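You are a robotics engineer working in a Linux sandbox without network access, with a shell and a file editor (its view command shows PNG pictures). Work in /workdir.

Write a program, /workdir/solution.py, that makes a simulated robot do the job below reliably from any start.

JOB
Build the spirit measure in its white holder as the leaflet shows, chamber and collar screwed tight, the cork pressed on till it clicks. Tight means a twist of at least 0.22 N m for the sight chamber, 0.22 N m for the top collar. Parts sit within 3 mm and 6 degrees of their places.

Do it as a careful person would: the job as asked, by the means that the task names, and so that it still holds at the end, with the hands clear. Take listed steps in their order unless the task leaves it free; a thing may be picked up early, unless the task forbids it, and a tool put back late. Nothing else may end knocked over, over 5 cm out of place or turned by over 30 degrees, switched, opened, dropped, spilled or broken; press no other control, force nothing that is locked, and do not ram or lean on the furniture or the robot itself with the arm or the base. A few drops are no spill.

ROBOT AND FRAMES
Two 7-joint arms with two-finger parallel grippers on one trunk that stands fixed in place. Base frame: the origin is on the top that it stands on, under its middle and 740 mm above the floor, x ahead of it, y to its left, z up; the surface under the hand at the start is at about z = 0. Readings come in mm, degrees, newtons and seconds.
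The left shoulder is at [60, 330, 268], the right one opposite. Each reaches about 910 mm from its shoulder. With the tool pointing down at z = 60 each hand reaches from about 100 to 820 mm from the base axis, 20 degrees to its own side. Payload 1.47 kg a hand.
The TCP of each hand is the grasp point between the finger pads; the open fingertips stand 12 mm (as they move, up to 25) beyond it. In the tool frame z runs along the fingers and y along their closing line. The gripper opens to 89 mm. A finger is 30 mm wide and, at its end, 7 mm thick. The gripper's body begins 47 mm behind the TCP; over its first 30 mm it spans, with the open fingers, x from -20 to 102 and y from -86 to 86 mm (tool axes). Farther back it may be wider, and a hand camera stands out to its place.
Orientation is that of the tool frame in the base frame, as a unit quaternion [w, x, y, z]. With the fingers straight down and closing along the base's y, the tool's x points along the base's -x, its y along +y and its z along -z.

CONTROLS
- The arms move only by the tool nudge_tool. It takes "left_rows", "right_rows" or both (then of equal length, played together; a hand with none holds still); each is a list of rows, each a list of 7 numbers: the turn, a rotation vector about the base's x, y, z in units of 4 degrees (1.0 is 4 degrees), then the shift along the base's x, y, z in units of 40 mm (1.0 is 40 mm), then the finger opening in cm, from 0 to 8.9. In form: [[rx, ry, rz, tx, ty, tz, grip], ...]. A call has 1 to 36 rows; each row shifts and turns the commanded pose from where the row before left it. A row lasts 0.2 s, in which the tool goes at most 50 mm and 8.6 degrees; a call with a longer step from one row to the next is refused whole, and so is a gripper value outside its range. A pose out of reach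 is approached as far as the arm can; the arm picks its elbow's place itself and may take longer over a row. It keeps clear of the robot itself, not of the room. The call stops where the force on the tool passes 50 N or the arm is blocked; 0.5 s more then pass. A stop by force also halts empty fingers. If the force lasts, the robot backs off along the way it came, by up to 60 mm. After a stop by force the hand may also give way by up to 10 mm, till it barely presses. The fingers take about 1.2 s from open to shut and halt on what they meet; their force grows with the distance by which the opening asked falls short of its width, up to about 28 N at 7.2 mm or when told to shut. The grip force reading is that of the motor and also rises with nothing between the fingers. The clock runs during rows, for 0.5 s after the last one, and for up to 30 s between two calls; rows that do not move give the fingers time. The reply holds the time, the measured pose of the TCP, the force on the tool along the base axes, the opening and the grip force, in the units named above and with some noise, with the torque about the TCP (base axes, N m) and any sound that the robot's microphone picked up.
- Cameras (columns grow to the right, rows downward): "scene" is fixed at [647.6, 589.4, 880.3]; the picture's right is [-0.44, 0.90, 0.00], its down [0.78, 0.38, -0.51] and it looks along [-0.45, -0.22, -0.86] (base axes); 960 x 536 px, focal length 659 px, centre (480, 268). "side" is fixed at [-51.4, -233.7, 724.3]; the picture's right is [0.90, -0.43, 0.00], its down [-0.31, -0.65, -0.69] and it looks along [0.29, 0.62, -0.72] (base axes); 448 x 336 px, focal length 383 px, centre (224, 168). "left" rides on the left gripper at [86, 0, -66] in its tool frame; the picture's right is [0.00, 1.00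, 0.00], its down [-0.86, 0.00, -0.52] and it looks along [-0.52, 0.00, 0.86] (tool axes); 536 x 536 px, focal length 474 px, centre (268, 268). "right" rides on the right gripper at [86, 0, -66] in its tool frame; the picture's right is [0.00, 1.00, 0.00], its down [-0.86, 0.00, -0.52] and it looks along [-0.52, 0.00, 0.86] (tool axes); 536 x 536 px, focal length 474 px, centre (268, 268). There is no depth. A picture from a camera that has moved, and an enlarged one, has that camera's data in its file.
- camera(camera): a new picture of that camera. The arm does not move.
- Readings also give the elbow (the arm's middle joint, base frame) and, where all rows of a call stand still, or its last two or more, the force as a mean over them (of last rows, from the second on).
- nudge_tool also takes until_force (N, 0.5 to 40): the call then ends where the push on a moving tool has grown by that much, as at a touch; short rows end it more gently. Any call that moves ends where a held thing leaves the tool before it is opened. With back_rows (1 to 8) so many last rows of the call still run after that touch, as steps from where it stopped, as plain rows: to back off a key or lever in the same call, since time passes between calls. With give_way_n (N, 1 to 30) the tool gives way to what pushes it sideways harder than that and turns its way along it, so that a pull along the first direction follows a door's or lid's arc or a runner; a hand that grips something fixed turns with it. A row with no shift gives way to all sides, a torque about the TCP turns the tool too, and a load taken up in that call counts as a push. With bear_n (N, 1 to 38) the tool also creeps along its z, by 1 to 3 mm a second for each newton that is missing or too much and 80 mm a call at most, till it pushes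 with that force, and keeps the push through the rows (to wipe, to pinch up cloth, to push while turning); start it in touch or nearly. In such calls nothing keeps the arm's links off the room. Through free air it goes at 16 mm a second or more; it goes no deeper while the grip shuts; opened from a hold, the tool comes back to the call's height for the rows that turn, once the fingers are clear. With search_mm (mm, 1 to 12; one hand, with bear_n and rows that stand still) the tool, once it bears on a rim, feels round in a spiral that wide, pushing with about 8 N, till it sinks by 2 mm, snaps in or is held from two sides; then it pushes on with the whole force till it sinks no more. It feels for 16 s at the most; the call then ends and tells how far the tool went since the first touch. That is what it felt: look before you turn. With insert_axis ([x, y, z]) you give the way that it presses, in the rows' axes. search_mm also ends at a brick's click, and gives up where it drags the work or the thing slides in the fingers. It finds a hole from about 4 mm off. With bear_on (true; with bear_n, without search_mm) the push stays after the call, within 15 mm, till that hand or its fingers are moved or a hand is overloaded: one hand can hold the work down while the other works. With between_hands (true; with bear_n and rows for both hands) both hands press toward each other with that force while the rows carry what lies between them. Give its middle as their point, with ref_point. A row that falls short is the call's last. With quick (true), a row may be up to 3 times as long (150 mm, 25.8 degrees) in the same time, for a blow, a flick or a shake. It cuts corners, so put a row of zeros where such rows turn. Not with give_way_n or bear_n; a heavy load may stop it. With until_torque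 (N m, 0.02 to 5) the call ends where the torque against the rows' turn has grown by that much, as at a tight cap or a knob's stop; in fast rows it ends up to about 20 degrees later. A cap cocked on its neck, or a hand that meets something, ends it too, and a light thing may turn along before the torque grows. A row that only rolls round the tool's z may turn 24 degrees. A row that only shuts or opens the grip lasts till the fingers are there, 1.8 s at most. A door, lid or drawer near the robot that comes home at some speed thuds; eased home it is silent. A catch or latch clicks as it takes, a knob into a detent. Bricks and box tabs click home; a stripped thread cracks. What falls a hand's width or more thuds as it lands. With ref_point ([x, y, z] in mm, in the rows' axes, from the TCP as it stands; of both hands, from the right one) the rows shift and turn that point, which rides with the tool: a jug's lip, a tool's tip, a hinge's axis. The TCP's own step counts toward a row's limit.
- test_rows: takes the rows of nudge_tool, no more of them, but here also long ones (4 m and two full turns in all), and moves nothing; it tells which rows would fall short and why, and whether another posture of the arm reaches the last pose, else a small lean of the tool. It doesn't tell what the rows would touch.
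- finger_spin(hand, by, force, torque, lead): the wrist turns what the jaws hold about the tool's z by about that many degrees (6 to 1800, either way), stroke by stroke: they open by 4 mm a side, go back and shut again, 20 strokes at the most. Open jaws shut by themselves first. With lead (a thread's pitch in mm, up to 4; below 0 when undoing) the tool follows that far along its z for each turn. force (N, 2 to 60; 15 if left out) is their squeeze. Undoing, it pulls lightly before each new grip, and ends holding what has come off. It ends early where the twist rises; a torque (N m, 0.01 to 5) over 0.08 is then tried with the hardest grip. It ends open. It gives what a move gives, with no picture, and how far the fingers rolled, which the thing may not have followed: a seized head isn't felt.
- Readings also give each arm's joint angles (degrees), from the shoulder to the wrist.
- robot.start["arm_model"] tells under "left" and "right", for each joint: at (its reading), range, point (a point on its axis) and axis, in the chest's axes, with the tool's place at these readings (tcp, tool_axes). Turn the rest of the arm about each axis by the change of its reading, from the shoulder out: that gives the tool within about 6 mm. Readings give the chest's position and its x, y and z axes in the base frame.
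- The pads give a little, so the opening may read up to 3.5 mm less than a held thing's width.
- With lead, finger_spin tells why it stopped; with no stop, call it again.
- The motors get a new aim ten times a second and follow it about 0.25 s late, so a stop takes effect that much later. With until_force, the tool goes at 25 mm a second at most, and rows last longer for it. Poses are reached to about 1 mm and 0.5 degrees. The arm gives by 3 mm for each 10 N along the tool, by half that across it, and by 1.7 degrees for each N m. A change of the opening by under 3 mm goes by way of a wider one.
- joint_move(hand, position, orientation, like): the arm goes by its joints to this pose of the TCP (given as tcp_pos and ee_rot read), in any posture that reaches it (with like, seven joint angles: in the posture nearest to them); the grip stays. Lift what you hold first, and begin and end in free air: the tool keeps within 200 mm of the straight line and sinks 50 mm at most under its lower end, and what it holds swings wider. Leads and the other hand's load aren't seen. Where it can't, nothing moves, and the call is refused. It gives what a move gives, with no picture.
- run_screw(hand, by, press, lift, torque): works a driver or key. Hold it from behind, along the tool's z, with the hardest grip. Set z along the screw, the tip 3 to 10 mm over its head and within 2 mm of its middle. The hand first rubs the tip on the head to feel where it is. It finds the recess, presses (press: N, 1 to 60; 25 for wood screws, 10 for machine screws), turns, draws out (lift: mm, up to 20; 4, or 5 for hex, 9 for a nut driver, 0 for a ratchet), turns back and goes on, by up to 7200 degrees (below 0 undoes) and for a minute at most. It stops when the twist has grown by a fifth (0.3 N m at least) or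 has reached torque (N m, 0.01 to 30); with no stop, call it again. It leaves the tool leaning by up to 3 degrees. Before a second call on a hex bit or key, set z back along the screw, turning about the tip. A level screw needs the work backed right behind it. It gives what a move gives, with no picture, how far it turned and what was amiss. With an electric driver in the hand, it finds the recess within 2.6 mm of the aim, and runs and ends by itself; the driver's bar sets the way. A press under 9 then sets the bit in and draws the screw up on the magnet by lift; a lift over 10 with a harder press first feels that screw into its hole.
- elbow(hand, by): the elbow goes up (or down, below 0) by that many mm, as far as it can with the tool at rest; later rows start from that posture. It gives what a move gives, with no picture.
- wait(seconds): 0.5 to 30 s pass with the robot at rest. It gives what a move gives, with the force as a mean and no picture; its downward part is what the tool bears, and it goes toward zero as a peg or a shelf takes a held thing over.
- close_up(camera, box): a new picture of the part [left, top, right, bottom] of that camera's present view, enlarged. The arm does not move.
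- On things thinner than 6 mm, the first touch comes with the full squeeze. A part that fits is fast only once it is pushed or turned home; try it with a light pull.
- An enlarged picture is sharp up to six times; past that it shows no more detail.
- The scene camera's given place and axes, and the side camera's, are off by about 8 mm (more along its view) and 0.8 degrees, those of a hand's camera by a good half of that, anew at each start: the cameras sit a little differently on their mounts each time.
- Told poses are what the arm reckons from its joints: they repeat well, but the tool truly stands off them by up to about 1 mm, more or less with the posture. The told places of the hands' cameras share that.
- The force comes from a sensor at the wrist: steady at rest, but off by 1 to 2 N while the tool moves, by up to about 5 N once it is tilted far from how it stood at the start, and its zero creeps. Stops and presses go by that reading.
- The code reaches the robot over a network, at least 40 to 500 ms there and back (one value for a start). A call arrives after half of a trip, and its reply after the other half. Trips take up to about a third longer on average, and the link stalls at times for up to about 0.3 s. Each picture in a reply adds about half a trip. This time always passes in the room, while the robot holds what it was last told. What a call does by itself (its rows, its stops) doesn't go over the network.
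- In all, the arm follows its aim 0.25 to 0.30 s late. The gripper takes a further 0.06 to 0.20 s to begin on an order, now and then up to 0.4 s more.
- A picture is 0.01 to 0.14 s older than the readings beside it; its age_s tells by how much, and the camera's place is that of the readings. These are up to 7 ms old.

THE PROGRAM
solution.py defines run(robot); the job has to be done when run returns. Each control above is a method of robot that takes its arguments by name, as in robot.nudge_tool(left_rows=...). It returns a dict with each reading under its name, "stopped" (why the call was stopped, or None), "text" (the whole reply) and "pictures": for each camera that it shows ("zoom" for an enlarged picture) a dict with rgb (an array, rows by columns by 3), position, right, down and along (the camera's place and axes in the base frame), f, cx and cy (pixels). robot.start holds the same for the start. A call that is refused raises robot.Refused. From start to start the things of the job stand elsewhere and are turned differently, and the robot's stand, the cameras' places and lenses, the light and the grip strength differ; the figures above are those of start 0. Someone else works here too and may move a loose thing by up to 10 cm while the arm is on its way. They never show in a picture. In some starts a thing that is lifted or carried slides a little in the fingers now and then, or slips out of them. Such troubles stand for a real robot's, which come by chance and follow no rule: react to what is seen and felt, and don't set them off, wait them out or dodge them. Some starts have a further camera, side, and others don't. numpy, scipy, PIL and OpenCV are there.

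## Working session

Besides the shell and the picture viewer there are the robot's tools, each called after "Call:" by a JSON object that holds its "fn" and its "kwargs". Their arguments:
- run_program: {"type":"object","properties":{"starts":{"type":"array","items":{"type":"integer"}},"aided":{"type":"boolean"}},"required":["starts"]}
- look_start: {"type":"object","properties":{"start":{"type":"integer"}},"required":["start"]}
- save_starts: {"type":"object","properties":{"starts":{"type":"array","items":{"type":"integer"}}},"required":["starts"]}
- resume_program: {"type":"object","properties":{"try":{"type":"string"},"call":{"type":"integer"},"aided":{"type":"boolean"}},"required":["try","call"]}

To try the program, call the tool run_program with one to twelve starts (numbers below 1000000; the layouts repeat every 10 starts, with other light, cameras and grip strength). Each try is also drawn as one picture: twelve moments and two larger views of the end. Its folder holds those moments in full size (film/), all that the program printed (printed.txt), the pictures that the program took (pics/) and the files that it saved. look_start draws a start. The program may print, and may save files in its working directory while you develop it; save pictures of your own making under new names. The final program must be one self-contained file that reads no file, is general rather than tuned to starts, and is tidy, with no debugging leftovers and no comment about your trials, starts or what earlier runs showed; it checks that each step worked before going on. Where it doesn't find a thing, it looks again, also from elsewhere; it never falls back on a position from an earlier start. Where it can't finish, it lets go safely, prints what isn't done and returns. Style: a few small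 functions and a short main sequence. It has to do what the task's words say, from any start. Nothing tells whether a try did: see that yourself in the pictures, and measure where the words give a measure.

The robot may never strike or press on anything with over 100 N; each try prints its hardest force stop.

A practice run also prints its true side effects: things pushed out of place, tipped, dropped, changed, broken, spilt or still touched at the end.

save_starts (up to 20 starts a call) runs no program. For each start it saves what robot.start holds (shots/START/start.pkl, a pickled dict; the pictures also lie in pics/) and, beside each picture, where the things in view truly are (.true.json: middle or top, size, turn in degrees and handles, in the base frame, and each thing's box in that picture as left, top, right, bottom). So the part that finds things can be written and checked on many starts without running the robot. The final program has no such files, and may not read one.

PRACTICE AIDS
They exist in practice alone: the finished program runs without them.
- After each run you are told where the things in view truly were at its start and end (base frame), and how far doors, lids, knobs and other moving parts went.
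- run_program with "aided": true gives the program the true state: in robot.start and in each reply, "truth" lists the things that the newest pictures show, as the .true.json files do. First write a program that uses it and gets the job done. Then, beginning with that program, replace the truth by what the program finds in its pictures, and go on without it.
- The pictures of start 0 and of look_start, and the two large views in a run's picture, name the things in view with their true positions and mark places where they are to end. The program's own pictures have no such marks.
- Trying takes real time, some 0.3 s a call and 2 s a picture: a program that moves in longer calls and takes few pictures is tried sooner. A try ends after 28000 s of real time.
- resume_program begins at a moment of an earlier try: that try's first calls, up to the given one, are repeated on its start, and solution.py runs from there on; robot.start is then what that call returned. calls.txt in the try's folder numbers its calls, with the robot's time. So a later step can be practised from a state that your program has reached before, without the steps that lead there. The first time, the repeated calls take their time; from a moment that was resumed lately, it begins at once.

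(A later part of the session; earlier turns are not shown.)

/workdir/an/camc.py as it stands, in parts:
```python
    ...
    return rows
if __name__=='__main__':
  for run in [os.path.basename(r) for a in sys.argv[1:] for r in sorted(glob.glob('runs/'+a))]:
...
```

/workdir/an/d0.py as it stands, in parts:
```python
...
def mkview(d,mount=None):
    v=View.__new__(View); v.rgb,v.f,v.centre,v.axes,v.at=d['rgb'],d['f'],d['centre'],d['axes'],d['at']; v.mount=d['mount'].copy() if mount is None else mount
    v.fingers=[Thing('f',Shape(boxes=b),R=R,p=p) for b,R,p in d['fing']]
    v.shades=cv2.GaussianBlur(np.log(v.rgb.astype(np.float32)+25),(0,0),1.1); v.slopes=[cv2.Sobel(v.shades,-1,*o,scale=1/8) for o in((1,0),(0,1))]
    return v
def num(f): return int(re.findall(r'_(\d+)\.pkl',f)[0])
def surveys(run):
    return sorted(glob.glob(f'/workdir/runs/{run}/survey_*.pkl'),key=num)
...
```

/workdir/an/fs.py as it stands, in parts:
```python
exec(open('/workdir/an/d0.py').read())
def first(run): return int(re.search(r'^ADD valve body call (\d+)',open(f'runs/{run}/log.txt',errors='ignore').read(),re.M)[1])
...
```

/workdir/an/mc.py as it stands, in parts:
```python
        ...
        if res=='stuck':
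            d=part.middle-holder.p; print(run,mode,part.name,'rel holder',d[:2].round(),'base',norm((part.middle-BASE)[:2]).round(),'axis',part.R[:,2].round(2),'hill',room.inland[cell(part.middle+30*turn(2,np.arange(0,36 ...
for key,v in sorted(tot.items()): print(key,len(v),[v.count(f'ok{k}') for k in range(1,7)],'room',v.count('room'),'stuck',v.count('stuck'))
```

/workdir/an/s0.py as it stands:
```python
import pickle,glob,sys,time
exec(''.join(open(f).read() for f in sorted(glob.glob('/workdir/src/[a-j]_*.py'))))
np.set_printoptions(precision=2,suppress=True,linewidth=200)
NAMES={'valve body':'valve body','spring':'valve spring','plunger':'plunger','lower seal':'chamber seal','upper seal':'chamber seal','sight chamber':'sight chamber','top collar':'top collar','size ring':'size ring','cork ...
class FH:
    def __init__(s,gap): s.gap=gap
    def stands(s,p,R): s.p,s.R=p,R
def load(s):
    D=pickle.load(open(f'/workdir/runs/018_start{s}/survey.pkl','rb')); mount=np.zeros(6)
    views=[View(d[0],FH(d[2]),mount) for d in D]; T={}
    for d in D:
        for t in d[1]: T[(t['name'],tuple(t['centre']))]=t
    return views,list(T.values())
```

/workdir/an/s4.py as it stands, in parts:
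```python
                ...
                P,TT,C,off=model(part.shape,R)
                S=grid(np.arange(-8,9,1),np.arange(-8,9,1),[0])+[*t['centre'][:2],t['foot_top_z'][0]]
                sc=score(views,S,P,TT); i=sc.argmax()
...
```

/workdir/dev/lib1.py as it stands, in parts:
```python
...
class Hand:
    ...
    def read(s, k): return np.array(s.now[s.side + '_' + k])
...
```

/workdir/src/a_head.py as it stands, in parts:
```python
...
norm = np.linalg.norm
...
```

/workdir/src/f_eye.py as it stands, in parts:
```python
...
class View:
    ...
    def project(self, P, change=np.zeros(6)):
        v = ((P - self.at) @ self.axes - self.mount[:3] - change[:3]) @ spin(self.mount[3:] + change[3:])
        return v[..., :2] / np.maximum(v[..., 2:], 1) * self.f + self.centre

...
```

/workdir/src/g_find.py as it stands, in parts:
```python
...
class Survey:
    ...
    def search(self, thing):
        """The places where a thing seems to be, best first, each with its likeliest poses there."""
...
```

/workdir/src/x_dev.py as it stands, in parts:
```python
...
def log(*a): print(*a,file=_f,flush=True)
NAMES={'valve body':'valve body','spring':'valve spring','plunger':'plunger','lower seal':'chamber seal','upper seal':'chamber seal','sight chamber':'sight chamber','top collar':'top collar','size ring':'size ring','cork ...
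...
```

Call:
{"fn": "run_program", "kwargs": {"starts": [130,131,132,133,134,135], "aided": true}}

```text
start 130: the program ran to its end; ended at 2670 s after 1107 calls; force stops 1, the hardest at 63 N; side effects: shaker leaflet was pushed out of place; picture: runs/045_start130/film.png
truly, at the start (base frame, mm): valve body middle [121.0, 202.0, 30.0], turned -70.0 degrees; valve spring middle [196.0, 595.0, 13.0], turned -118.0 degrees; plunger middle [147.0, 558.0, 25.0], turned 119.0 degrees; chamber seal middle [318.0, 580.0, 21.0], turned -3.0 degrees; chamber seal middle [314.0, 500.0, 21.0], turned -3.0 degrees; size ring middle [389.0, 370.0, 6.0], turned -146.0 degrees; sight chamber middle [221.0, 296.0, 34.0], turned -58.0 degrees; top collar middle [97.0, 79.0, 27.0], turned 56.0 degrees; bottle cork middle [216.0, 356.0, 13.0], turned -73.0 degrees; linen organiser middle [152.0, 860.0, 18.0], turned -180.0 degrees; shaker mat middle [255.0, -15.0, 3.0], turned -90.0 degrees; small shaker middle [250.0, -203.0, 68.0], turned -90.0 degrees; measure leaflet middle [611.0, 313.0, 133.0], turned -89.0 degrees; shaker leaflet middle [559.0, -230.0, 133.0], turned -90.0 degrees; divider middle [380.0, 695.0, 34.0], turned 180.0 degrees; divider rest middle [380.0, 695.0, 10.0], turned 180.0 degrees
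truly, at the end (base frame, mm): valve body middle [312.0, 349.0, 36.0], turned -90.0 degrees; valve spring middle [324.0, 582.0, 30.0], turned -93.0 degrees; plunger middle [147.0, 558.0, 25.0], turned 119.0 degrees; chamber seal middle [318.0, 580.0, 21.0], turned -3.0 degrees; chamber seal middle [314.0, 500.0, 21.0], turned -3.0 degrees; size ring middle [389.0, 370.0, 6.0], turned -146.0 degrees; sight chamber middle [174.0, 222.0, 34.0], turned -58.0 degrees; top collar middle [97.0, 79.0, 27.0], turned 56.0 degrees; bottle cork middle [216.0, 356.0, 13.0], turned -73.0 degrees; measure leaflet middle [448.0, 24.0, 133.0], turned -61.0 degrees; grip block middle [335.0, -430.0, 61.0], turned -90.0 degrees; mixing ball middle [335.0, -508.0, 26.0], turned 0.0 degrees; shaker leaflet middle [540.0, -415.0, 133.0], turned -81.0 degrees; shaker mat middle [245.0, -21.0, 3.0], turned -86.0 degrees; shaker tray middle [285.0, -430.0, 7.0], turned -90.0 degrees; neck seal middle [335.0, -352.0, 9.0], turned 0.0 degrees
Setback: INJECTED drop of spring board
Setback: the spring was not found
Setback: the spring was not found
Setback: the spring was not found
Setback: the spring was not found
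Setback: the spring was not found
Setback: the spring was not found
Setback: the spring was not found
Setback: the spring was not found
Setback: the spring was not found
Setback: the spring was not found
Setback: the spring was not found
Setback: the arm was stopped: stopped (left hand): the force on the tool passed its limit at 63 N (the readings are from after the stop); the commanded pose is now the measured one
Setback: the spring was not found
Not done: spring, plunger, lower seal, sight chamber, upper seal, top collar, size ring, cork
t=2670 real=3214 calls=1107

start 131: the program ran to its end; ended at 2020 s after 1204 calls; force stops 1, the hardest at 50 N; side effects: straw cup tipped; divider rest was pushed out of place; straw cup was pushed out of place; picture: runs/045_start131/film.png
truly, at the start (base frame, mm): valve body middle [99.0, 578.0, 30.0], turned -36.0 degrees; valve spring middle [357.0, 609.0, 13.0], turned -84.0 degrees; plunger middle [362.0, 548.0, 25.0], turned 141.0 degrees; chamber seal middle [214.0, 677.0, 21.0], turned 0.0 degrees; chamber seal middle [214.0, 597.0, 21.0], turned 0.0 degrees; size ring middle [192.0, 466.0, 6.0], turned 9.0 degrees; sight chamber middle [308.0, 305.0, 34.0], turned -45.0 degrees; top collar middle [228.0, 280.0, 27.0], turned 27.0 degrees; bottle cork middle [336.0, 214.0, 13.0], turned -36.0 degrees; shaker mat middle [255.0, 85.0, 3.0], turned -90.0 degrees; small shaker middle [250.0, -103.0, 68.0], turned -90.0 degrees; shaker leaflet middle [559.0, -130.0, 133.0], turned -90.0 degrees; drying board middle [254.0, 637.0, 16.0], turned -90.0 degrees; linen organiser middle [152.0, 960.0, 18.0], turned -180.0 degrees; divider middle [380.0, 795.0, 34.0], turned 180.0 degrees
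truly, at the end (base frame, mm): valve body middle [312.0, 450.0, 36.0], turned -89.0 degrees; valve spring middle [305.0, 451.0, 65.0], turned -96.0 degrees; plunger middle [304.0, 451.0, 83.0], turned 130.0 degrees; chamber seal middle [305.0, 450.0, 105.0], turned 25.0 degrees; chamber seal middle [306.0, 450.0, 49.0], turned -180.0 degrees; size ring middle [192.0, 466.0, 6.0], turned 9.0 degrees; sight chamber middle [305.0, 450.0, 86.0], turned -14.0 degrees; top collar middle [313.0, 407.0, 36.0], turned 115.0 degrees; bottle cork middle [336.0, 214.0, 13.0], turned -36.0 degrees; small shaker middle [250.0, -103.0, 68.0], turned -90.0 degrees; grip block middle [335.0, -330.0, 61.0], turned -90.0 degrees; neck seal middle [335.0, -252.0, 9.0], turned 0.0 degrees; shaker tray middle [285.0, -330.0, 7.0], turned -90.0 degrees; mixing ball middle [335.0, -408.0, 26.0], turned 0.0 degrees; shaker leaflet middle [559.0, -130.0, 133.0], turned -90.0 degrees; shaker mat middle [255.0, 85.0, 3.0], turned -90.0 degrees
Setback: INJECTED drop of lower seal path 0.54
Setback: the lower seal is no longer where it was
Setback: INJECTED drop of upper seal path 0.35
Setback: the upper seal was not found
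Setback: the upper seal was not found
Setback: INJECTED drop of top collar path 0.51
Setback: the top collar was not found
Setback: the arm was stopped: stopped (left hand): the force on the tool passed its limit at 50 N (the readings are from after the stop); the commanded pose is now the measured one
Setback: the top collar was not found
Setback: the top collar was not found
Setback: the top collar was not found
Setback: the top collar was not found
Setback: the top collar was not found
Setback: the top collar was not found
Not done: top collar, size ring, cork
t=2020 real=2055 calls=1204

start 132: the program ran to its end; ended at 2869 s after 1076 calls; force stops 0; side effects: measure leaflet on the floor; shaker leaflet was pushed out of place; picture: runs/045_start132/film.png
truly, at the start (base frame, mm): valve body middle [369.0, 421.0, 30.0], turned 53.0 degrees; valve spring middle [417.0, 565.0, 13.0], turned 12.0 degrees; plunger middle [209.0, 464.0, 25.0], turned 100.0 degrees; chamber seal middle [235.0, 632.0, 21.0], turned -1.0 degrees; chamber seal middle [234.0, 552.0, 21.0], turned -1.0 degrees; size ring middle [151.0, 455.0, 6.0], turned 135.0 degrees; sight chamber middle [395.0, 173.0, 34.0], turned 94.0 degrees; top collar middle [252.0, 317.0, 27.0], turned 144.0 degrees; bottle cork middle [232.0, 257.0, 13.0], turned -166.0 degrees; shaker mat middle [255.0, 35.0, 3.0], turned -90.0 degrees; small shaker middle [250.0, -153.0, 68.0], turned -90.0 degrees; shaker leaflet middle [559.0, -180.0, 133.0], turned -90.0 degrees; linen organiser middle [152.0, 910.0, 18.0], turned -180.0 degrees; drying board middle [274.0, 591.0, 16.0], turned -91.0 degrees; measure leaflet middle [572.0, 340.0, 133.0], turned -87.0 degrees; divider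 middle [380.0, 745.0, 34.0], turned 180.0 degrees
truly, at the end (base frame, mm): valve body middle [312.0, 399.0, 36.0], turned -90.0 degrees; valve spring middle [238.0, 552.0, 34.0], turned 63.0 degrees; plunger middle [209.0, 464.0, 25.0], turned 100.0 degrees; chamber seal middle [235.0, 632.0, 21.0], turned -1.0 degrees; chamber seal middle [234.0, 552.0, 21.0], turned -1.0 degrees; size ring middle [151.0, 455.0, 6.0], turned 135.0 degrees; sight chamber middle [377.0, 168.0, 34.0], turned 77.0 degrees; top collar middle [252.0, 317.0, 27.0], turned 144.0 degrees; bottle cork middle [232.0, 257.0, 13.0], turned -166.0 degrees; drying board middle [274.0, 591.0, 16.0], turned -91.0 degrees; grip block middle [335.0, -380.0, 61.0], turned -90.0 degrees; divider middle [380.0, 745.0, 34.0], turned 180.0 degrees; mixing ball middle [335.0, -458.0, 26.0], turned 0.0 degrees; divider rest middle [380.0, 745.0, 10.0], turned 180.0 degrees; shaker leaflet middle [558.0, -421.0, 133.0], turned -98.0 degrees; shaker tray middle [285.0, -380.0, 7.0], turned -90.0 degrees
Setback: INJECTED drop of valve body path 0.20
Setback: the valve body is not seen in the fingers
Setback: INJECTED drop of spring board
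Setback: the spring was not found
Setback: the spring was not found
Setback: the spring was not found
Setback: the spring was not found
Setback: the spring was not found
Setback: the spring was not found
Setback: the spring was not found
Setback: the spring was not found
Setback: the spring was not found
Setback: the spring was not found
Setback: the spring was not found
Not done: spring, plunger, lower seal, sight chamber, upper seal, top collar, size ring, cork
t=2869 real=3212 calls=1076

start 133: the program ran to its end; ended at 2749 s after 1277 calls; force stops 1, the hardest at 72 N; side effects: shaker leaflet tipped; shaker leaflet on the floor; shaker mat was pushed out of place; small shaker was pushed out of place; shaker leaflet was pushed out of place; picture: runs/045_start133/film.png
truly, at the start (base frame, mm): valve body middle [371.0, 240.0, 30.0], turned -103.0 degrees; valve spring middle [232.0, 281.0, 13.0], turned 61.0 degrees; plunger middle [366.0, 477.0, 25.0], turned 156.0 degrees; chamber seal middle [222.0, 433.0, 21.0], turned 1.0 degrees; chamber seal middle [224.0, 353.0, 21.0], turned 1.0 degrees; size ring middle [159.0, 109.0, 6.0], turned -174.0 degrees; sight chamber middle [176.0, -11.0, 34.0], turned -133.0 degrees; top collar middle [37.0, 179.0, 27.0], turned -21.0 degrees; bottle cork middle [223.0, 229.0, 13.0], turned -46.0 degrees; measure leaflet middle [578.0, 154.0, 133.0], turned -96.0 degrees; linen organiser middle [152.0, 710.0, 18.0], turned -180.0 degrees; divider middle [380.0, 545.0, 34.0], turned 180.0 degrees; divider rest middle [380.0, 545.0, 10.0], turned 180.0 degrees; shaker mat middle [255.0, -165.0, 3.0], turned -90.0 degrees; drying board middle [263.0, 393.0, 16.0], turned -89.0 degrees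; straw cup middle [513.0, 550.0, 35.0], turned 0.0 degrees
truly, at the end (base frame, mm): valve body middle [312.0, 200.0, 36.0], turned -91.0 degrees; valve spring middle [306.0, 200.0, 65.0], turned 109.0 degrees; plunger middle [305.0, 200.0, 83.0], turned 68.0 degrees; chamber seal middle [305.0, 200.0, 49.0], turned -89.0 degrees; chamber seal middle [305.0, 200.0, 105.0], turned 44.0 degrees; size ring middle [305.0, 200.0, 134.0], turned -24.0 degrees; sight chamber middle [305.0, 200.0, 86.0], turned -100.0 degrees; top collar middle [305.0, 200.0, 135.0], turned 60.0 degrees; bottle cork middle [264.0, 399.0, 23.0], turned 62.0 degrees; drying board middle [263.0, 393.0, 16.0], turned -89.0 degrees; grip block middle [340.0, -599.0, 61.0], turned -94.0 degrees; measure leaflet middle [408.0, -375.0, 133.0], turned -4.0 degrees; divider middle [380.0, 545.0, 34.0], turned 180.0 degrees; divider rest middle [380.0, 545.0, 10.0], turned 180.0 degrees; neck seal middle [345.0, -521.0, 9.0], turned -4.0 degrees; shaker tray middle [290.0, -596.0, 7.0], turned -95.0 degrees
Setback: INJECTED drop of valve body path 0.78
Setback: the valve body was not found
Setback: the arm was stopped: stopped (left hand): the force on the tool passed its limit at 72 N (the readings are from after the stop); the commanded pose is now the measured one
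Setback: the valve body was not found
Setback: the valve body was not found
Setback: the arm was stopped: stopped (right hand): the arm was blocked; the commanded pose is now the measured one
Setback: the valve body was not found
Setback: the valve body was not found
Setback: the valve body was not found
Setback: the valve body was not found
Setback: INJECTED drop of top collar path 0.54
Setback: INJECTED drop of size ring path 0.51
Setback: INJECTED drop of cork board
Setback: the cork was not found
Not done: cork
t=2749 real=3226 calls=1277

start 134: the program ran to its end; ended at 2801 s after 1080 calls; force stops 0; side effects: straw cup was pushed out of place; green cloth was pushed out of place; picture: runs/045_start134/film.png
truly, at the start (base frame, mm): valve body middle [94.0, 223.0, 30.0], turned 82.0 degrees; valve spring middle [225.0, 561.0, 13.0], turned -162.0 degrees; plunger middle [364.0, 549.0, 25.0], turned -43.0 degrees; chamber seal middle [306.0, 497.0, 21.0], turned 8.0 degrees; chamber seal middle [318.0, 418.0, 21.0], turned 8.0 degrees; size ring middle [425.0, 280.0, 6.0], turned 66.0 degrees; sight chamber middle [368.0, 191.0, 34.0], turned 141.0 degrees; top collar middle [249.0, 122.0, 27.0], turned 150.0 degrees; bottle cork middle [208.0, 301.0, 13.0], turned -6.0 degrees; divider middle [380.0, 645.0, 34.0], turned 180.0 degrees; drying board middle [352.0, 463.0, 16.0], turned -82.0 degrees; divider rest middle [380.0, 645.0, 10.0], turned 180.0 degrees; straw cup middle [513.0, 650.0, 35.0], turned 0.0 degrees; shaker mat middle [255.0, -65.0, 3.0], turned -90.0 degrees; measure leaflet middle [593.0, 321.0, 133.0], turned -91.0 degrees; shaker leaflet middle [559.0, -280.0, 133.0], turned -90.0 degrees
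truly, at the end (base frame, mm): valve body middle [312.0, 300.0, 36.0], turned -90.0 degrees; valve spring middle [350.0, 473.0, 17.0], turned 74.0 degrees; plunger middle [364.0, 549.0, 25.0], turned -43.0 degrees; chamber seal middle [306.0, 497.0, 21.0], turned 8.0 degrees; chamber seal middle [318.0, 418.0, 21.0], turned 8.0 degrees; size ring middle [425.0, 280.0, 6.0], turned 66.0 degrees; sight chamber middle [368.0, 191.0, 34.0], turned 141.0 degrees; top collar middle [249.0, 122.0, 27.0], turned 150.0 degrees; bottle cork middle [276.0, 374.0, 13.0], turned -63.0 degrees; grip block middle [335.0, -480.0, 61.0], turned -90.0 degrees; mixing ball middle [335.0, -558.0, 26.0], turned 0.0 degrees; shaker tray middle [285.0, -480.0, 7.0], turned -90.0 degrees; neck seal middle [335.0, -402.0, 9.0], turned 0.0 degrees; shaker mat middle [255.0, -65.0, 3.0], turned -90.0 degrees; small shaker middle [250.0, -253.0, 68.0], turned -90.0 degrees
Setback: INJECTED drop of valve body path 0.61
Setback: INJECTED drop of spring board
Setback: the spring was not found
Setback: the spring was not found
Setback: the spring was not found
Setback: the spring was not found
Setback: the spring was not found
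Setback: the spring was not found
Setback: the spring was not found
Setback: the spring was not found
Setback: the spring was not found
Setback: the spring was not found
Setback: the spring was not found
Setback: the spring was not found
Not done: spring, plunger, lower seal, sight chamber, upper seal, top collar, size ring, cork
t=2801 real=3229 calls=1080

start 135: the program ran to its end; ended at 2163 s after 1085 calls; force stops 0; side effects: shaker leaflet was pushed out of place; picture: runs/045_start135/film.png
truly, at the start (base frame, mm): valve body middle [137.0, 519.0, 30.0], turned -98.0 degrees; valve spring middle [363.0, 798.0, 13.0], turned 42.0 degrees; plunger middle [356.0, 554.0, 25.0], turned -173.0 degrees; chamber seal middle [182.0, 737.0, 21.0], turned 1.0 degrees; chamber seal middle [183.0, 658.0, 21.0], turned 1.0 degrees; size ring middle [55.0, 780.0, 6.0], turned 16.0 degrees; sight chamber middle [341.0, 468.0, 34.0], turned -158.0 degrees; top collar middle [17.0, 547.0, 27.0], turned -166.0 degrees; bottle cork middle [344.0, 303.0, 13.0], turned -99.0 degrees; shaker leaflet middle [509.0, -30.0, 133.0], turned -90.0 degrees; drying board middle [222.0, 698.0, 16.0], turned -89.0 degrees; small shaker middle [200.0, -3.0, 68.0], turned -90.0 degrees; neck seal middle [285.0, -152.0, 9.0], turned 0.0 degrees; grip block middle [285.0, -230.0, 61.0], turned -90.0 degrees; divider middle [330.0, 895.0, 34.0], turned 180.0 degrees; divider rest middle [330.0, 895.0, 10.0], turned 180.0 degrees
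truly, at the end (base frame, mm): valve body middle [262.0, 550.0, 36.0], turned -90.0 degrees; valve spring middle [255.0, 550.0, 65.0], turned 72.0 degrees; plunger middle [232.0, 662.0, 35.0], turned -144.0 degrees; chamber seal middle [182.0, 737.0, 21.0], turned 1.0 degrees; chamber seal middle [183.0, 658.0, 21.0], turned 1.0 degrees; size ring middle [55.0, 780.0, 6.0], turned 16.0 degrees; sight chamber middle [341.0, 468.0, 34.0], turned -158.0 degrees; top collar middle [17.0, 547.0, 27.0], turned -166.0 degrees; bottle cork middle [344.0, 303.0, 13.0], turned -99.0 degrees; small shaker middle [200.0, -3.0, 68.0], turned -90.0 degrees; shaker mat middle [205.0, 185.0, 3.0], turned -90.0 degrees; neck seal middle [285.0, -152.0, 9.0], turned 0.0 degrees; grip block middle [285.0, -230.0, 61.0], turned -90.0 degrees; shaker tray middle [235.0, -230.0, 7.0], turned -90.0 degrees; shaker leaflet middle [470.0, -362.0, 133.0], turned -109.0 degrees; mixing ball middle [285.0, -308.0, 26.0], turned 0.0 degrees
Setback: INJECTED drop of valve body path 0.66
Setback: INJECTED drop of plunger board
Setback: the plunger was not found
Setback: the plunger was not found
Setback: the plunger was not found
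Setback: the plunger was not found
Setback: the plunger was not found
Setback: the plunger was not found
Setback: the plunger was not found
Setback: the plunger was not found
Setback: the plunger was not found
Setback: the plunger was not found
Setback: the plunger was not found
Setback: the plunger was not found
Not done: plunger, lower seal, sight chamber, upper seal, top collar, size ring, cork
t=2163 real=2039 calls=1085
```

```bash
cd /workdir; for s in 130 131 132 133 134 135; do echo == $s; python3 - <<E
import re,numpy as np
n=0; last=''
for l in open('runs/045_start$s/log.txt',errors='ignore'):
    if l.startswith(('LOCATE','INJECT ')): last=l.strip()[:60]
    m=re.search(r'F=\[([^\]]*)\]',l)
    if m and 'joint' in l:
        F=np.array(m[1].split(),float)
        if np.linalg.norm(F)>4 or 'stopped' in l or 'thud' in l or 'OFF' in l:
            n+=1
            if n<5: print('  ',last,'|',l.strip()[:220])
E
done
```

```text
== 130
   LOCATE holder call 302 t=628 real=792 | #383 807s joint  p=[463.9 555.7 197.9] lean=0 yaw=-30 gap=88.8 g=0.0 F=[ 0.8  0.2 -1. ] q=[-20   0  -9 122   0  58 121] OFF [-48.   1.  19. 121.  -0.  58. 121.]
   LOCATE holder call 972 t=2318 real=2814 | #1037 2477s joint  p=[603.7  14.9 259.6] lean=7 yaw=120 gap=89.2 g=0.1 F=[ 0.3 -0.7 -0.5] q=[ 30  26   2  78  -5  70 -26] stopped (left hand): the force on the tool passed its limit at 63 N (the readings are from
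== 131
   LOCATE holder call 219 t=375 real=452 | #221 378s joint  p=[283.8 596.5 118.9] lean=20 yaw=-165 gap=88.4 g=0.0 F=[0.3 0.3 0.4] q=[-48   0   4 135 -11  63 -23] OFF [-84.  -1.  39. 135. -10.  63. -23.]
   LOCATE holder call 640 t=1103 real=1232 | #711 1208s joint  p=[548.6 496.4 262.4] lean=11 yaw=-159 gap=88.7 g=0.2 F=[ 0.7 -0.6 -1.3] q=[ 14   3 -37 110  12  61  -8] OFF [-11.   3. -37. 111.   7.  62.   8.] stopped (left hand): the force on the tool passed its li
   LOCATE holder call 712 t=1210 real=1329 | #750 1274s joint  p=[-73.5 785.7 209.5] lean=0 yaw=-30 gap=88.7 g=0.1 F=[0.7 0.3 0.5] q=[-74   2 -33 118   2  60  42] OFF [-94.   2. -13. 117.   1.  60.  43.]
   LOCATE holder call 804 t=1361 real=1458 | #870 1478s joint  p=[480.9 795.7 231.5] lean=20 yaw=150 gap=90.1 g=2.4 F=[ 5.9  5.6 17.2] q=[-34  40 -13  62 -11  86 -72]
== 132
   LOCATE holder call 710 t=1807 real=2135 | #771 1968s joint  p=[689.6 214.8 198. ] lean=0 yaw=-90 gap=88.8 g=0.1 F=[-0.1  0.4 -1.1] q=[14 36 -5 72  3 72 99]  thud, thud
== 133
   LOCATE holder call 181 t=416 real=558 | #235 537s joint  p=[523.5 289.3 266.3] lean=1 yaw=-150 gap=89.5 g=0.7 F=[2.7 2.  5. ] q=[ -3  -3   7 114   1  68  34]
   LOCATE holder call 181 t=416 real=558 | #236 538s joint  p=[439.5 245.7 277.7] lean=8 yaw=-147 gap=89.2 g=0.9 F=[-0.2  0.3  0.1] q=[  8 -23   2 133   4  63  41] stopped (left hand): the force on the tool passed its limit at 72 N (the readings are from
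   LOCATE holder call 404 t=964 real=1238 | #440 1038s joint  p=[ 382.3 -110.7  224.3] lean=4 yaw=-18 gap=88.8 g=0.0 F=[ 1.3 -0.3  0.1] q=[  51   18    3   94    0   72 -144] stopped (right hand): the arm was blocked; the commanded pose is now the measured one
   LOCATE holder call 441 t=1040 real=1319 | #488 1133s joint  p=[ 348.7 -197.9  219. ] lean=0 yaw=30 gap=88.8 g=0.0 F=[8.8 6.  8.6] q=[ 57  26   6  84  -2  70 -87]
== 134
   LOCATE holder call 437 t=1020 real=1249 | #495 1177s joint  p=[680.7 543.9 229.4] lean=2 yaw=-32 gap=77.2 g=0.0 F=[ 2.1 -9.6 33.8] q=[-16  38  -5  64   2  77 128]
   LOCATE holder call 437 t=1020 real=1249 | #497 1180s joint  p=[709.7 536.2 244.8] lean=12 yaw=-118 gap=81.9 g=0.1 F=[-5.5  2.  31. ] q=[-22  37   3  65   7  70  40]
== 135
   LOCATE holder call 2 t=4 real=2 | #47 94s joint  p=[148.2 796.9 211.6] lean=0 yaw=-60 gap=88.7 g=0.1 F=[0.3 0.5 0.4] q=[-69   2 -11 117   1  61  40] OFF [-91.   2.  12. 117.  -0.  61.  41.]
   LOCATE holder call 491 t=974 real=1023 | #558 1101s joint  p=[456.5  89.7 199.6] lean=0 yaw=30 gap=88.7 g=0.2 F=[-0.2  0.4 -0.4] q=[  30    1    1  121    0   58 -119] OFF [  51.    1.  -20.  121.    0.   58. -119.]
   LOCATE holder call 941 t=1873 real=1782 | #1006 2003s joint  p=[328.4 702.6 215. ] lean=0 yaw=120 gap=88.7 g=0.0 F=[-1.8  1.2 -0.6] q=[ -59   -1    5  120    0   61 -114] OFF [ -90.   -1.   35.  121.    1.   61. -115.]
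```

View /workdir/runs/045_start135/film.png

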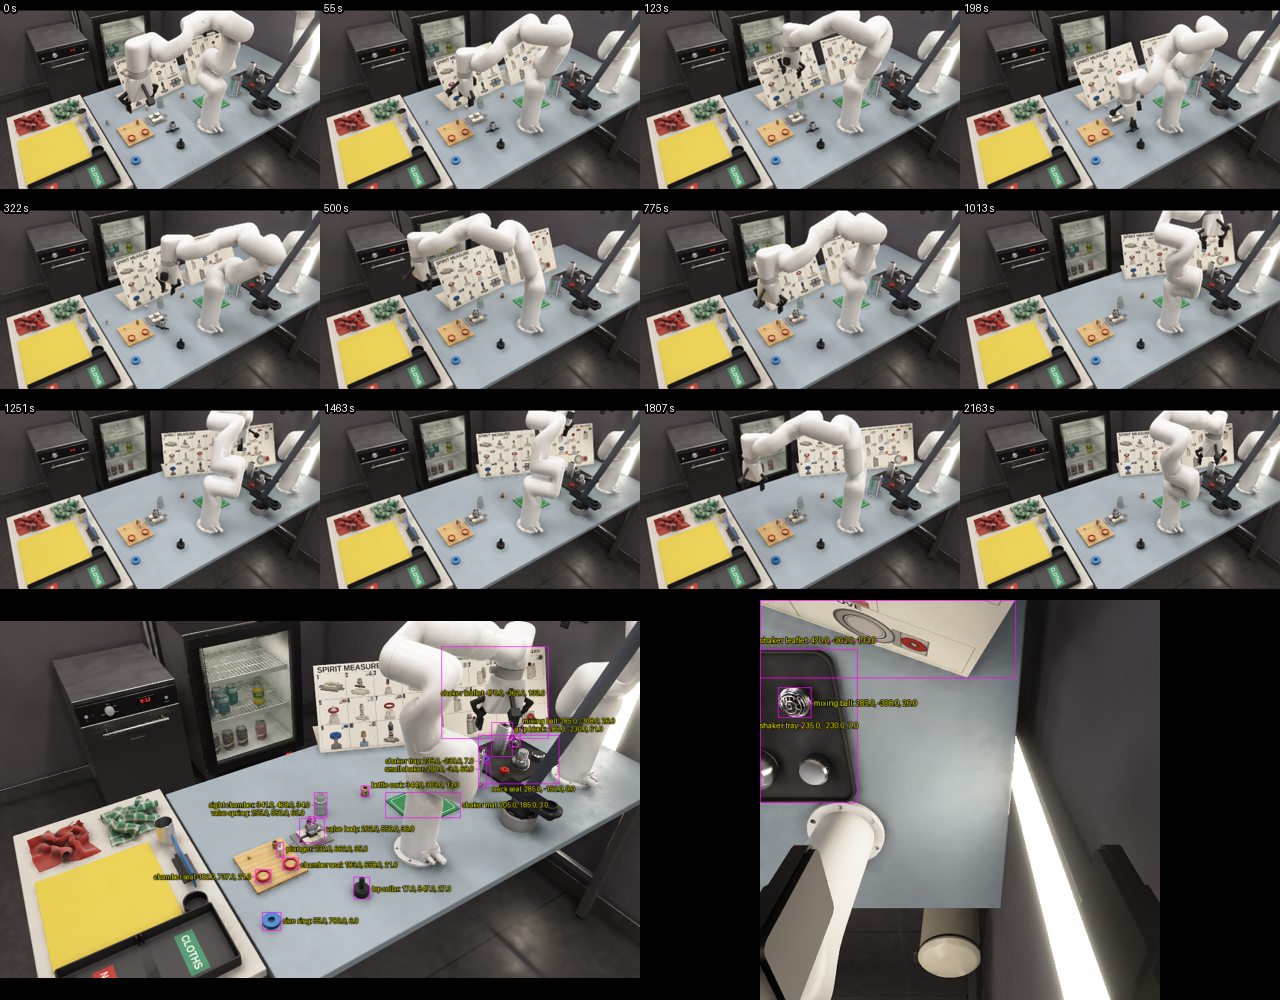

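```bash
cd /workdir && python3 - <<'E'
import re,glob,numpy as np
runs=[r for r in sorted(glob.glob('runs/0[2-4]*')) if glob.glob(r+'/log.txt')]
full=0; seen=set()
for r in runs:
    L=open(r+'/log.txt',errors='ignore').read().split('\n')
    if not any(l.startswith('ADD valve body') for l in L) or r.startswith('runs/045'): continue
    full+=1; ph=''; hist=[]
    for l in L:
        if re.match(r'(PICK|PUT_ON|SET_DOWN|ADD|SCREW)',l): ph=l[:32]
        m=re.match(r'    #(\d+) (\d+)s (\w+)\s+\S* ?p=\[([^\]]*)\]',l)
        if m: hist.append((int(m[2]),m[3],np.array(m[4].split(),float).round().astype(int).tolist()))
        if 'left the tool' in l and m or re.search(r'TROUBLE in (pick|put_on|set_down): the .* not (seen )?in the fingers',l):
            print(r[5:],ph,'|','LEFT' if m else 'CHK',hist[-2:])
print(full)
E
```

```text
021_start3 PUT_ON lower seal call 245 t=477 | CHK [(477, 'nudge', [413, 412, 108]), (480, 'joint', [305, 201, 163])]
021_start3 PUT_ON lower seal call 410 t=784 | CHK [(784, 'nudge', [401, 290, 109]), (787, 'joint', [304, 200, 166])]
021_start3 PICK lower seal call 481 t=918 r | CHK [(943, 'nudge', [388, 268, 38]), (946, 'nudge', [387, 268, 108])]
021_start3 PICK lower seal call 554 t=1058  | CHK [(1082, 'nudge', [388, 270, 39]), (1084, 'nudge', [388, 270, 108])]
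021_start3 PUT_ON lower seal call 637 t=121 | CHK [(1229, 'nudge', [304, 199, 94]), (1232, 'nudge', [304, 199, 87])]
030_start3 PICK spring call 256 t=516 real= | CHK [(546, 'nudge', [306, 199, 152]), (547, 'nudge', [307, 199, 172])]
030_start3 PICK spring call 314 t=630 real= | LEFT [(659, 'nudge', [306, 200, 101]), (660, 'nudge', [306, 202, 106])]
030_start3 PICK spring call 314 t=630 real= | CHK [(660, 'nudge', [306, 202, 106]), (662, 'nudge', [305, 202, 127])]
030_start4 PICK spring call 274 t=449 real= | CHK [(483, 'nudge', [306, 303, 150]), (484, 'nudge', [306, 303, 170])]
030_start4 PICK size ring call 506 t=999 re | LEFT [(1012, 'nudge', [427, 280, 26]), (1014, 'nudge', [427, 280, 40])]
030_start4 PICK size ring call 506 t=999 re | CHK [(1014, 'nudge', [427, 280, 40]), (1016, 'nudge', [427, 280, 110])]
031_start100 PUT_ON lower seal call 230 t=385 | LEFT [(400, 'nudge', [306, 350, 77]), (403, 'nudge', [305, 345, 68])]
031_start102 PICK lower seal call 160 t=264 r | CHK [(279, 'nudge', [235, 633, 50]), (281, 'nudge', [234, 632, 120])]
032_start104 PICK valve body call 84 t=167 re | LEFT [(192, 'nudge', [102, 224, 83]), (194, 'nudge', [102, 206, 150])]
032_start104 PICK valve body call 84 t=167 re | CHK [(192, 'nudge', [102, 224, 83]), (194, 'nudge', [102, 206, 150])]
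032_start104 PICK valve body call 320 t=590 r | CHK [(617, 'nudge', [349, 98, 79]), (619, 'nudge', [348, 98, 149])]
032_start104 PICK valve body call 320 t=590 r | LEFT [(619, 'nudge', [348, 98, 149]), (620, 'nudge', [348, 98, 149])]
035_start104 PICK upper seal call 286 t=594 r | LEFT [(609, 'nudge', [306, 302, 134]), (611, 'nudge', [305, 302, 147])]
035_start104 PICK upper seal call 286 t=594 r | CHK [(611, 'nudge', [305, 302, 147]), (612, 'nudge', [310, 302, 167])]
035_start110 PUT_ON lower seal call 240 t=404 | CHK [(404, 'nudge', [302, 346, 163]), (406, 'joint', [314, 353, 164])]
035_start110 PUT_ON upper seal call 389 t=707 | CHK [(714, 'joint', [305, 350, 208]), (715, 'joint', [305, 351, 168])]
035_start111 PICK spring call 169 t=321 real= | LEFT [(337, 'nudge', [356, 610, 56]), (340, 'nudge', [356, 609, 126])]
035_start111 PICK spring call 169 t=321 real= | CHK [(337, 'nudge', [356, 610, 56]), (340, 'nudge', [356, 609, 126])]
038_start30 PUT_ON valve body call 101 t=204 | LEFT [(206, 'joint', [129, 175, 191]), (208, 'joint', [308, 333, 156])]
044_start127 SET_DOWN  call 193 t=475 real=60 | LEFT [(478, 'joint', [-21, 543, 190]), (481, 'joint', [15, 525, 135])]
50
```

```bash
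cd /workdir && cat > an/lost.py <<'E'
exec(open('/workdir/an/d0.py').read())
def cases(pattern):
    """(run, survey file, part name, call of the locate) for the first survey after each injected drop"""
    for d in sorted(glob.glob(f'/workdir/runs/{pattern}')):
        run=d.split('/')[-1]; L=open(d+'/log.txt',errors='ignore').read()
        for m in re.finditer(r'^INJECT (?!plan|no way)([a-z ]+?) (board|path).*?^LOCATE holder call (\d+)',L,re.M|re.S):
            call=int(m[3]); f=[f for f in surveys(run) if num(f)>call]
            if f: yield run,f[0],m[1],call
def truth_of(D,name,built):
    T=[x for x in D['truth'] if x['name']==NAMES[name] and norm(np.subtract(x['centre'][:2],D['holder'][0][:2]))>3]
    if 'seal' in name: T=[x for x in T if not(x['tilt']==0 and abs(x['centre'][2]-21)<1)] or T
    return T[0] if T else None
if __name__=='__main__' and sys.argv[0].endswith('lost.py'):
    tiles=[]
    for run,f,name,call in cases(sys.argv[1]):
        D=pickle.load(open(f,'rb')); t=truth_of(D,name,None)
        if not t: print(run,name,'no truth'); continue
        c=np.array(t['centre']); print(run,os.path.basename(f),name,c,t['tilt'],t.get('foot_top_z'),'rel holder',(c-D['holder'][0])[:2].round())
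        vs=sorted((mkview(d) for d in D['views']),key=lambda v:norm(v.project(c)-[268,220]))[:2]; row=[]
        for v in vs:
            u=v.project(c); row.append(cv2.resize(cv2.getRectSubPix(v.rgb,(110,110),tuple(map(float,u))),(200,200),interpolation=cv2.INTER_CUBIC)[...,::-1])
        im=np.hstack(row).copy(); cv2.putText(im,f'{run[-3:]} {name}',(3,14),0,.5,(0,255,255),1); tiles.append(im)
    tiles+=[tiles[0]*0]*(-len(tiles)%4)
    cv2.imwrite('/tmp/a.png',np.vstack([np.hstack(tiles[i:i+4]) for i in range(0,len(tiles),4)]))
E
OMP_NUM_THREADS=1 python3 an/lost.py '045*'
```

```text
045_start130 survey_177.pkl spring [324. 582.  30.] 82 [19.0, 42.0] rel holder [ 20. 232.]
045_start131 survey_196.pkl lower seal [276. 575.  13.] 0 [10.0, 16.0] rel holder [-29. 125.]
045_start131 survey_380.pkl upper seal [251. 601.  13.] 0 [10.0, 16.0] rel holder [-54. 151.]
045_start131 survey_587.pkl top collar [313. 407.  36.] 55 [0.0, 72.0] rel holder [  8. -43.]
045_start132 survey_131.pkl valve body [357. 441.  25.] 76 [-14.0, 64.0] rel holder [52. 41.]
045_start132 survey_294.pkl spring [238. 552.  34.] 0 [21.0, 47.0] rel holder [-67. 152.]
045_start133 survey_141.pkl valve body [323. 211.  50.] 0 [20.0, 80.0] rel holder [18. 11.]
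045_start133 survey_1071.pkl top collar [158. 175.  27.] 0 [0.0, 54.0] rel holder [-147.  -25.]
045_start133 survey_1158.pkl size ring [243. 156.   6.] 0 [0.0, 11.0] rel holder [-62. -44.]
045_start133 survey_1245.pkl cork [264. 399.  23.] 0 [10.0, 36.0] rel holder [-41. 199.]
045_start134 survey_136.pkl valve body [222. 345.  25.] 76 [-14.0, 64.0] rel holder [-83.  45.]
045_start134 survey_250.pkl spring [350. 473.  17.] 90 [8.0, 27.0] rel holder [ 45. 173.]
045_start135 survey_129.pkl valve body [181. 551.  30.] 0 [0.0, 60.0] rel holder [-74.   1.]
045_start135 survey_234.pkl plunger [232. 662.  35.] 0 [10.0, 60.0] rel holder [-23. 112.]
```

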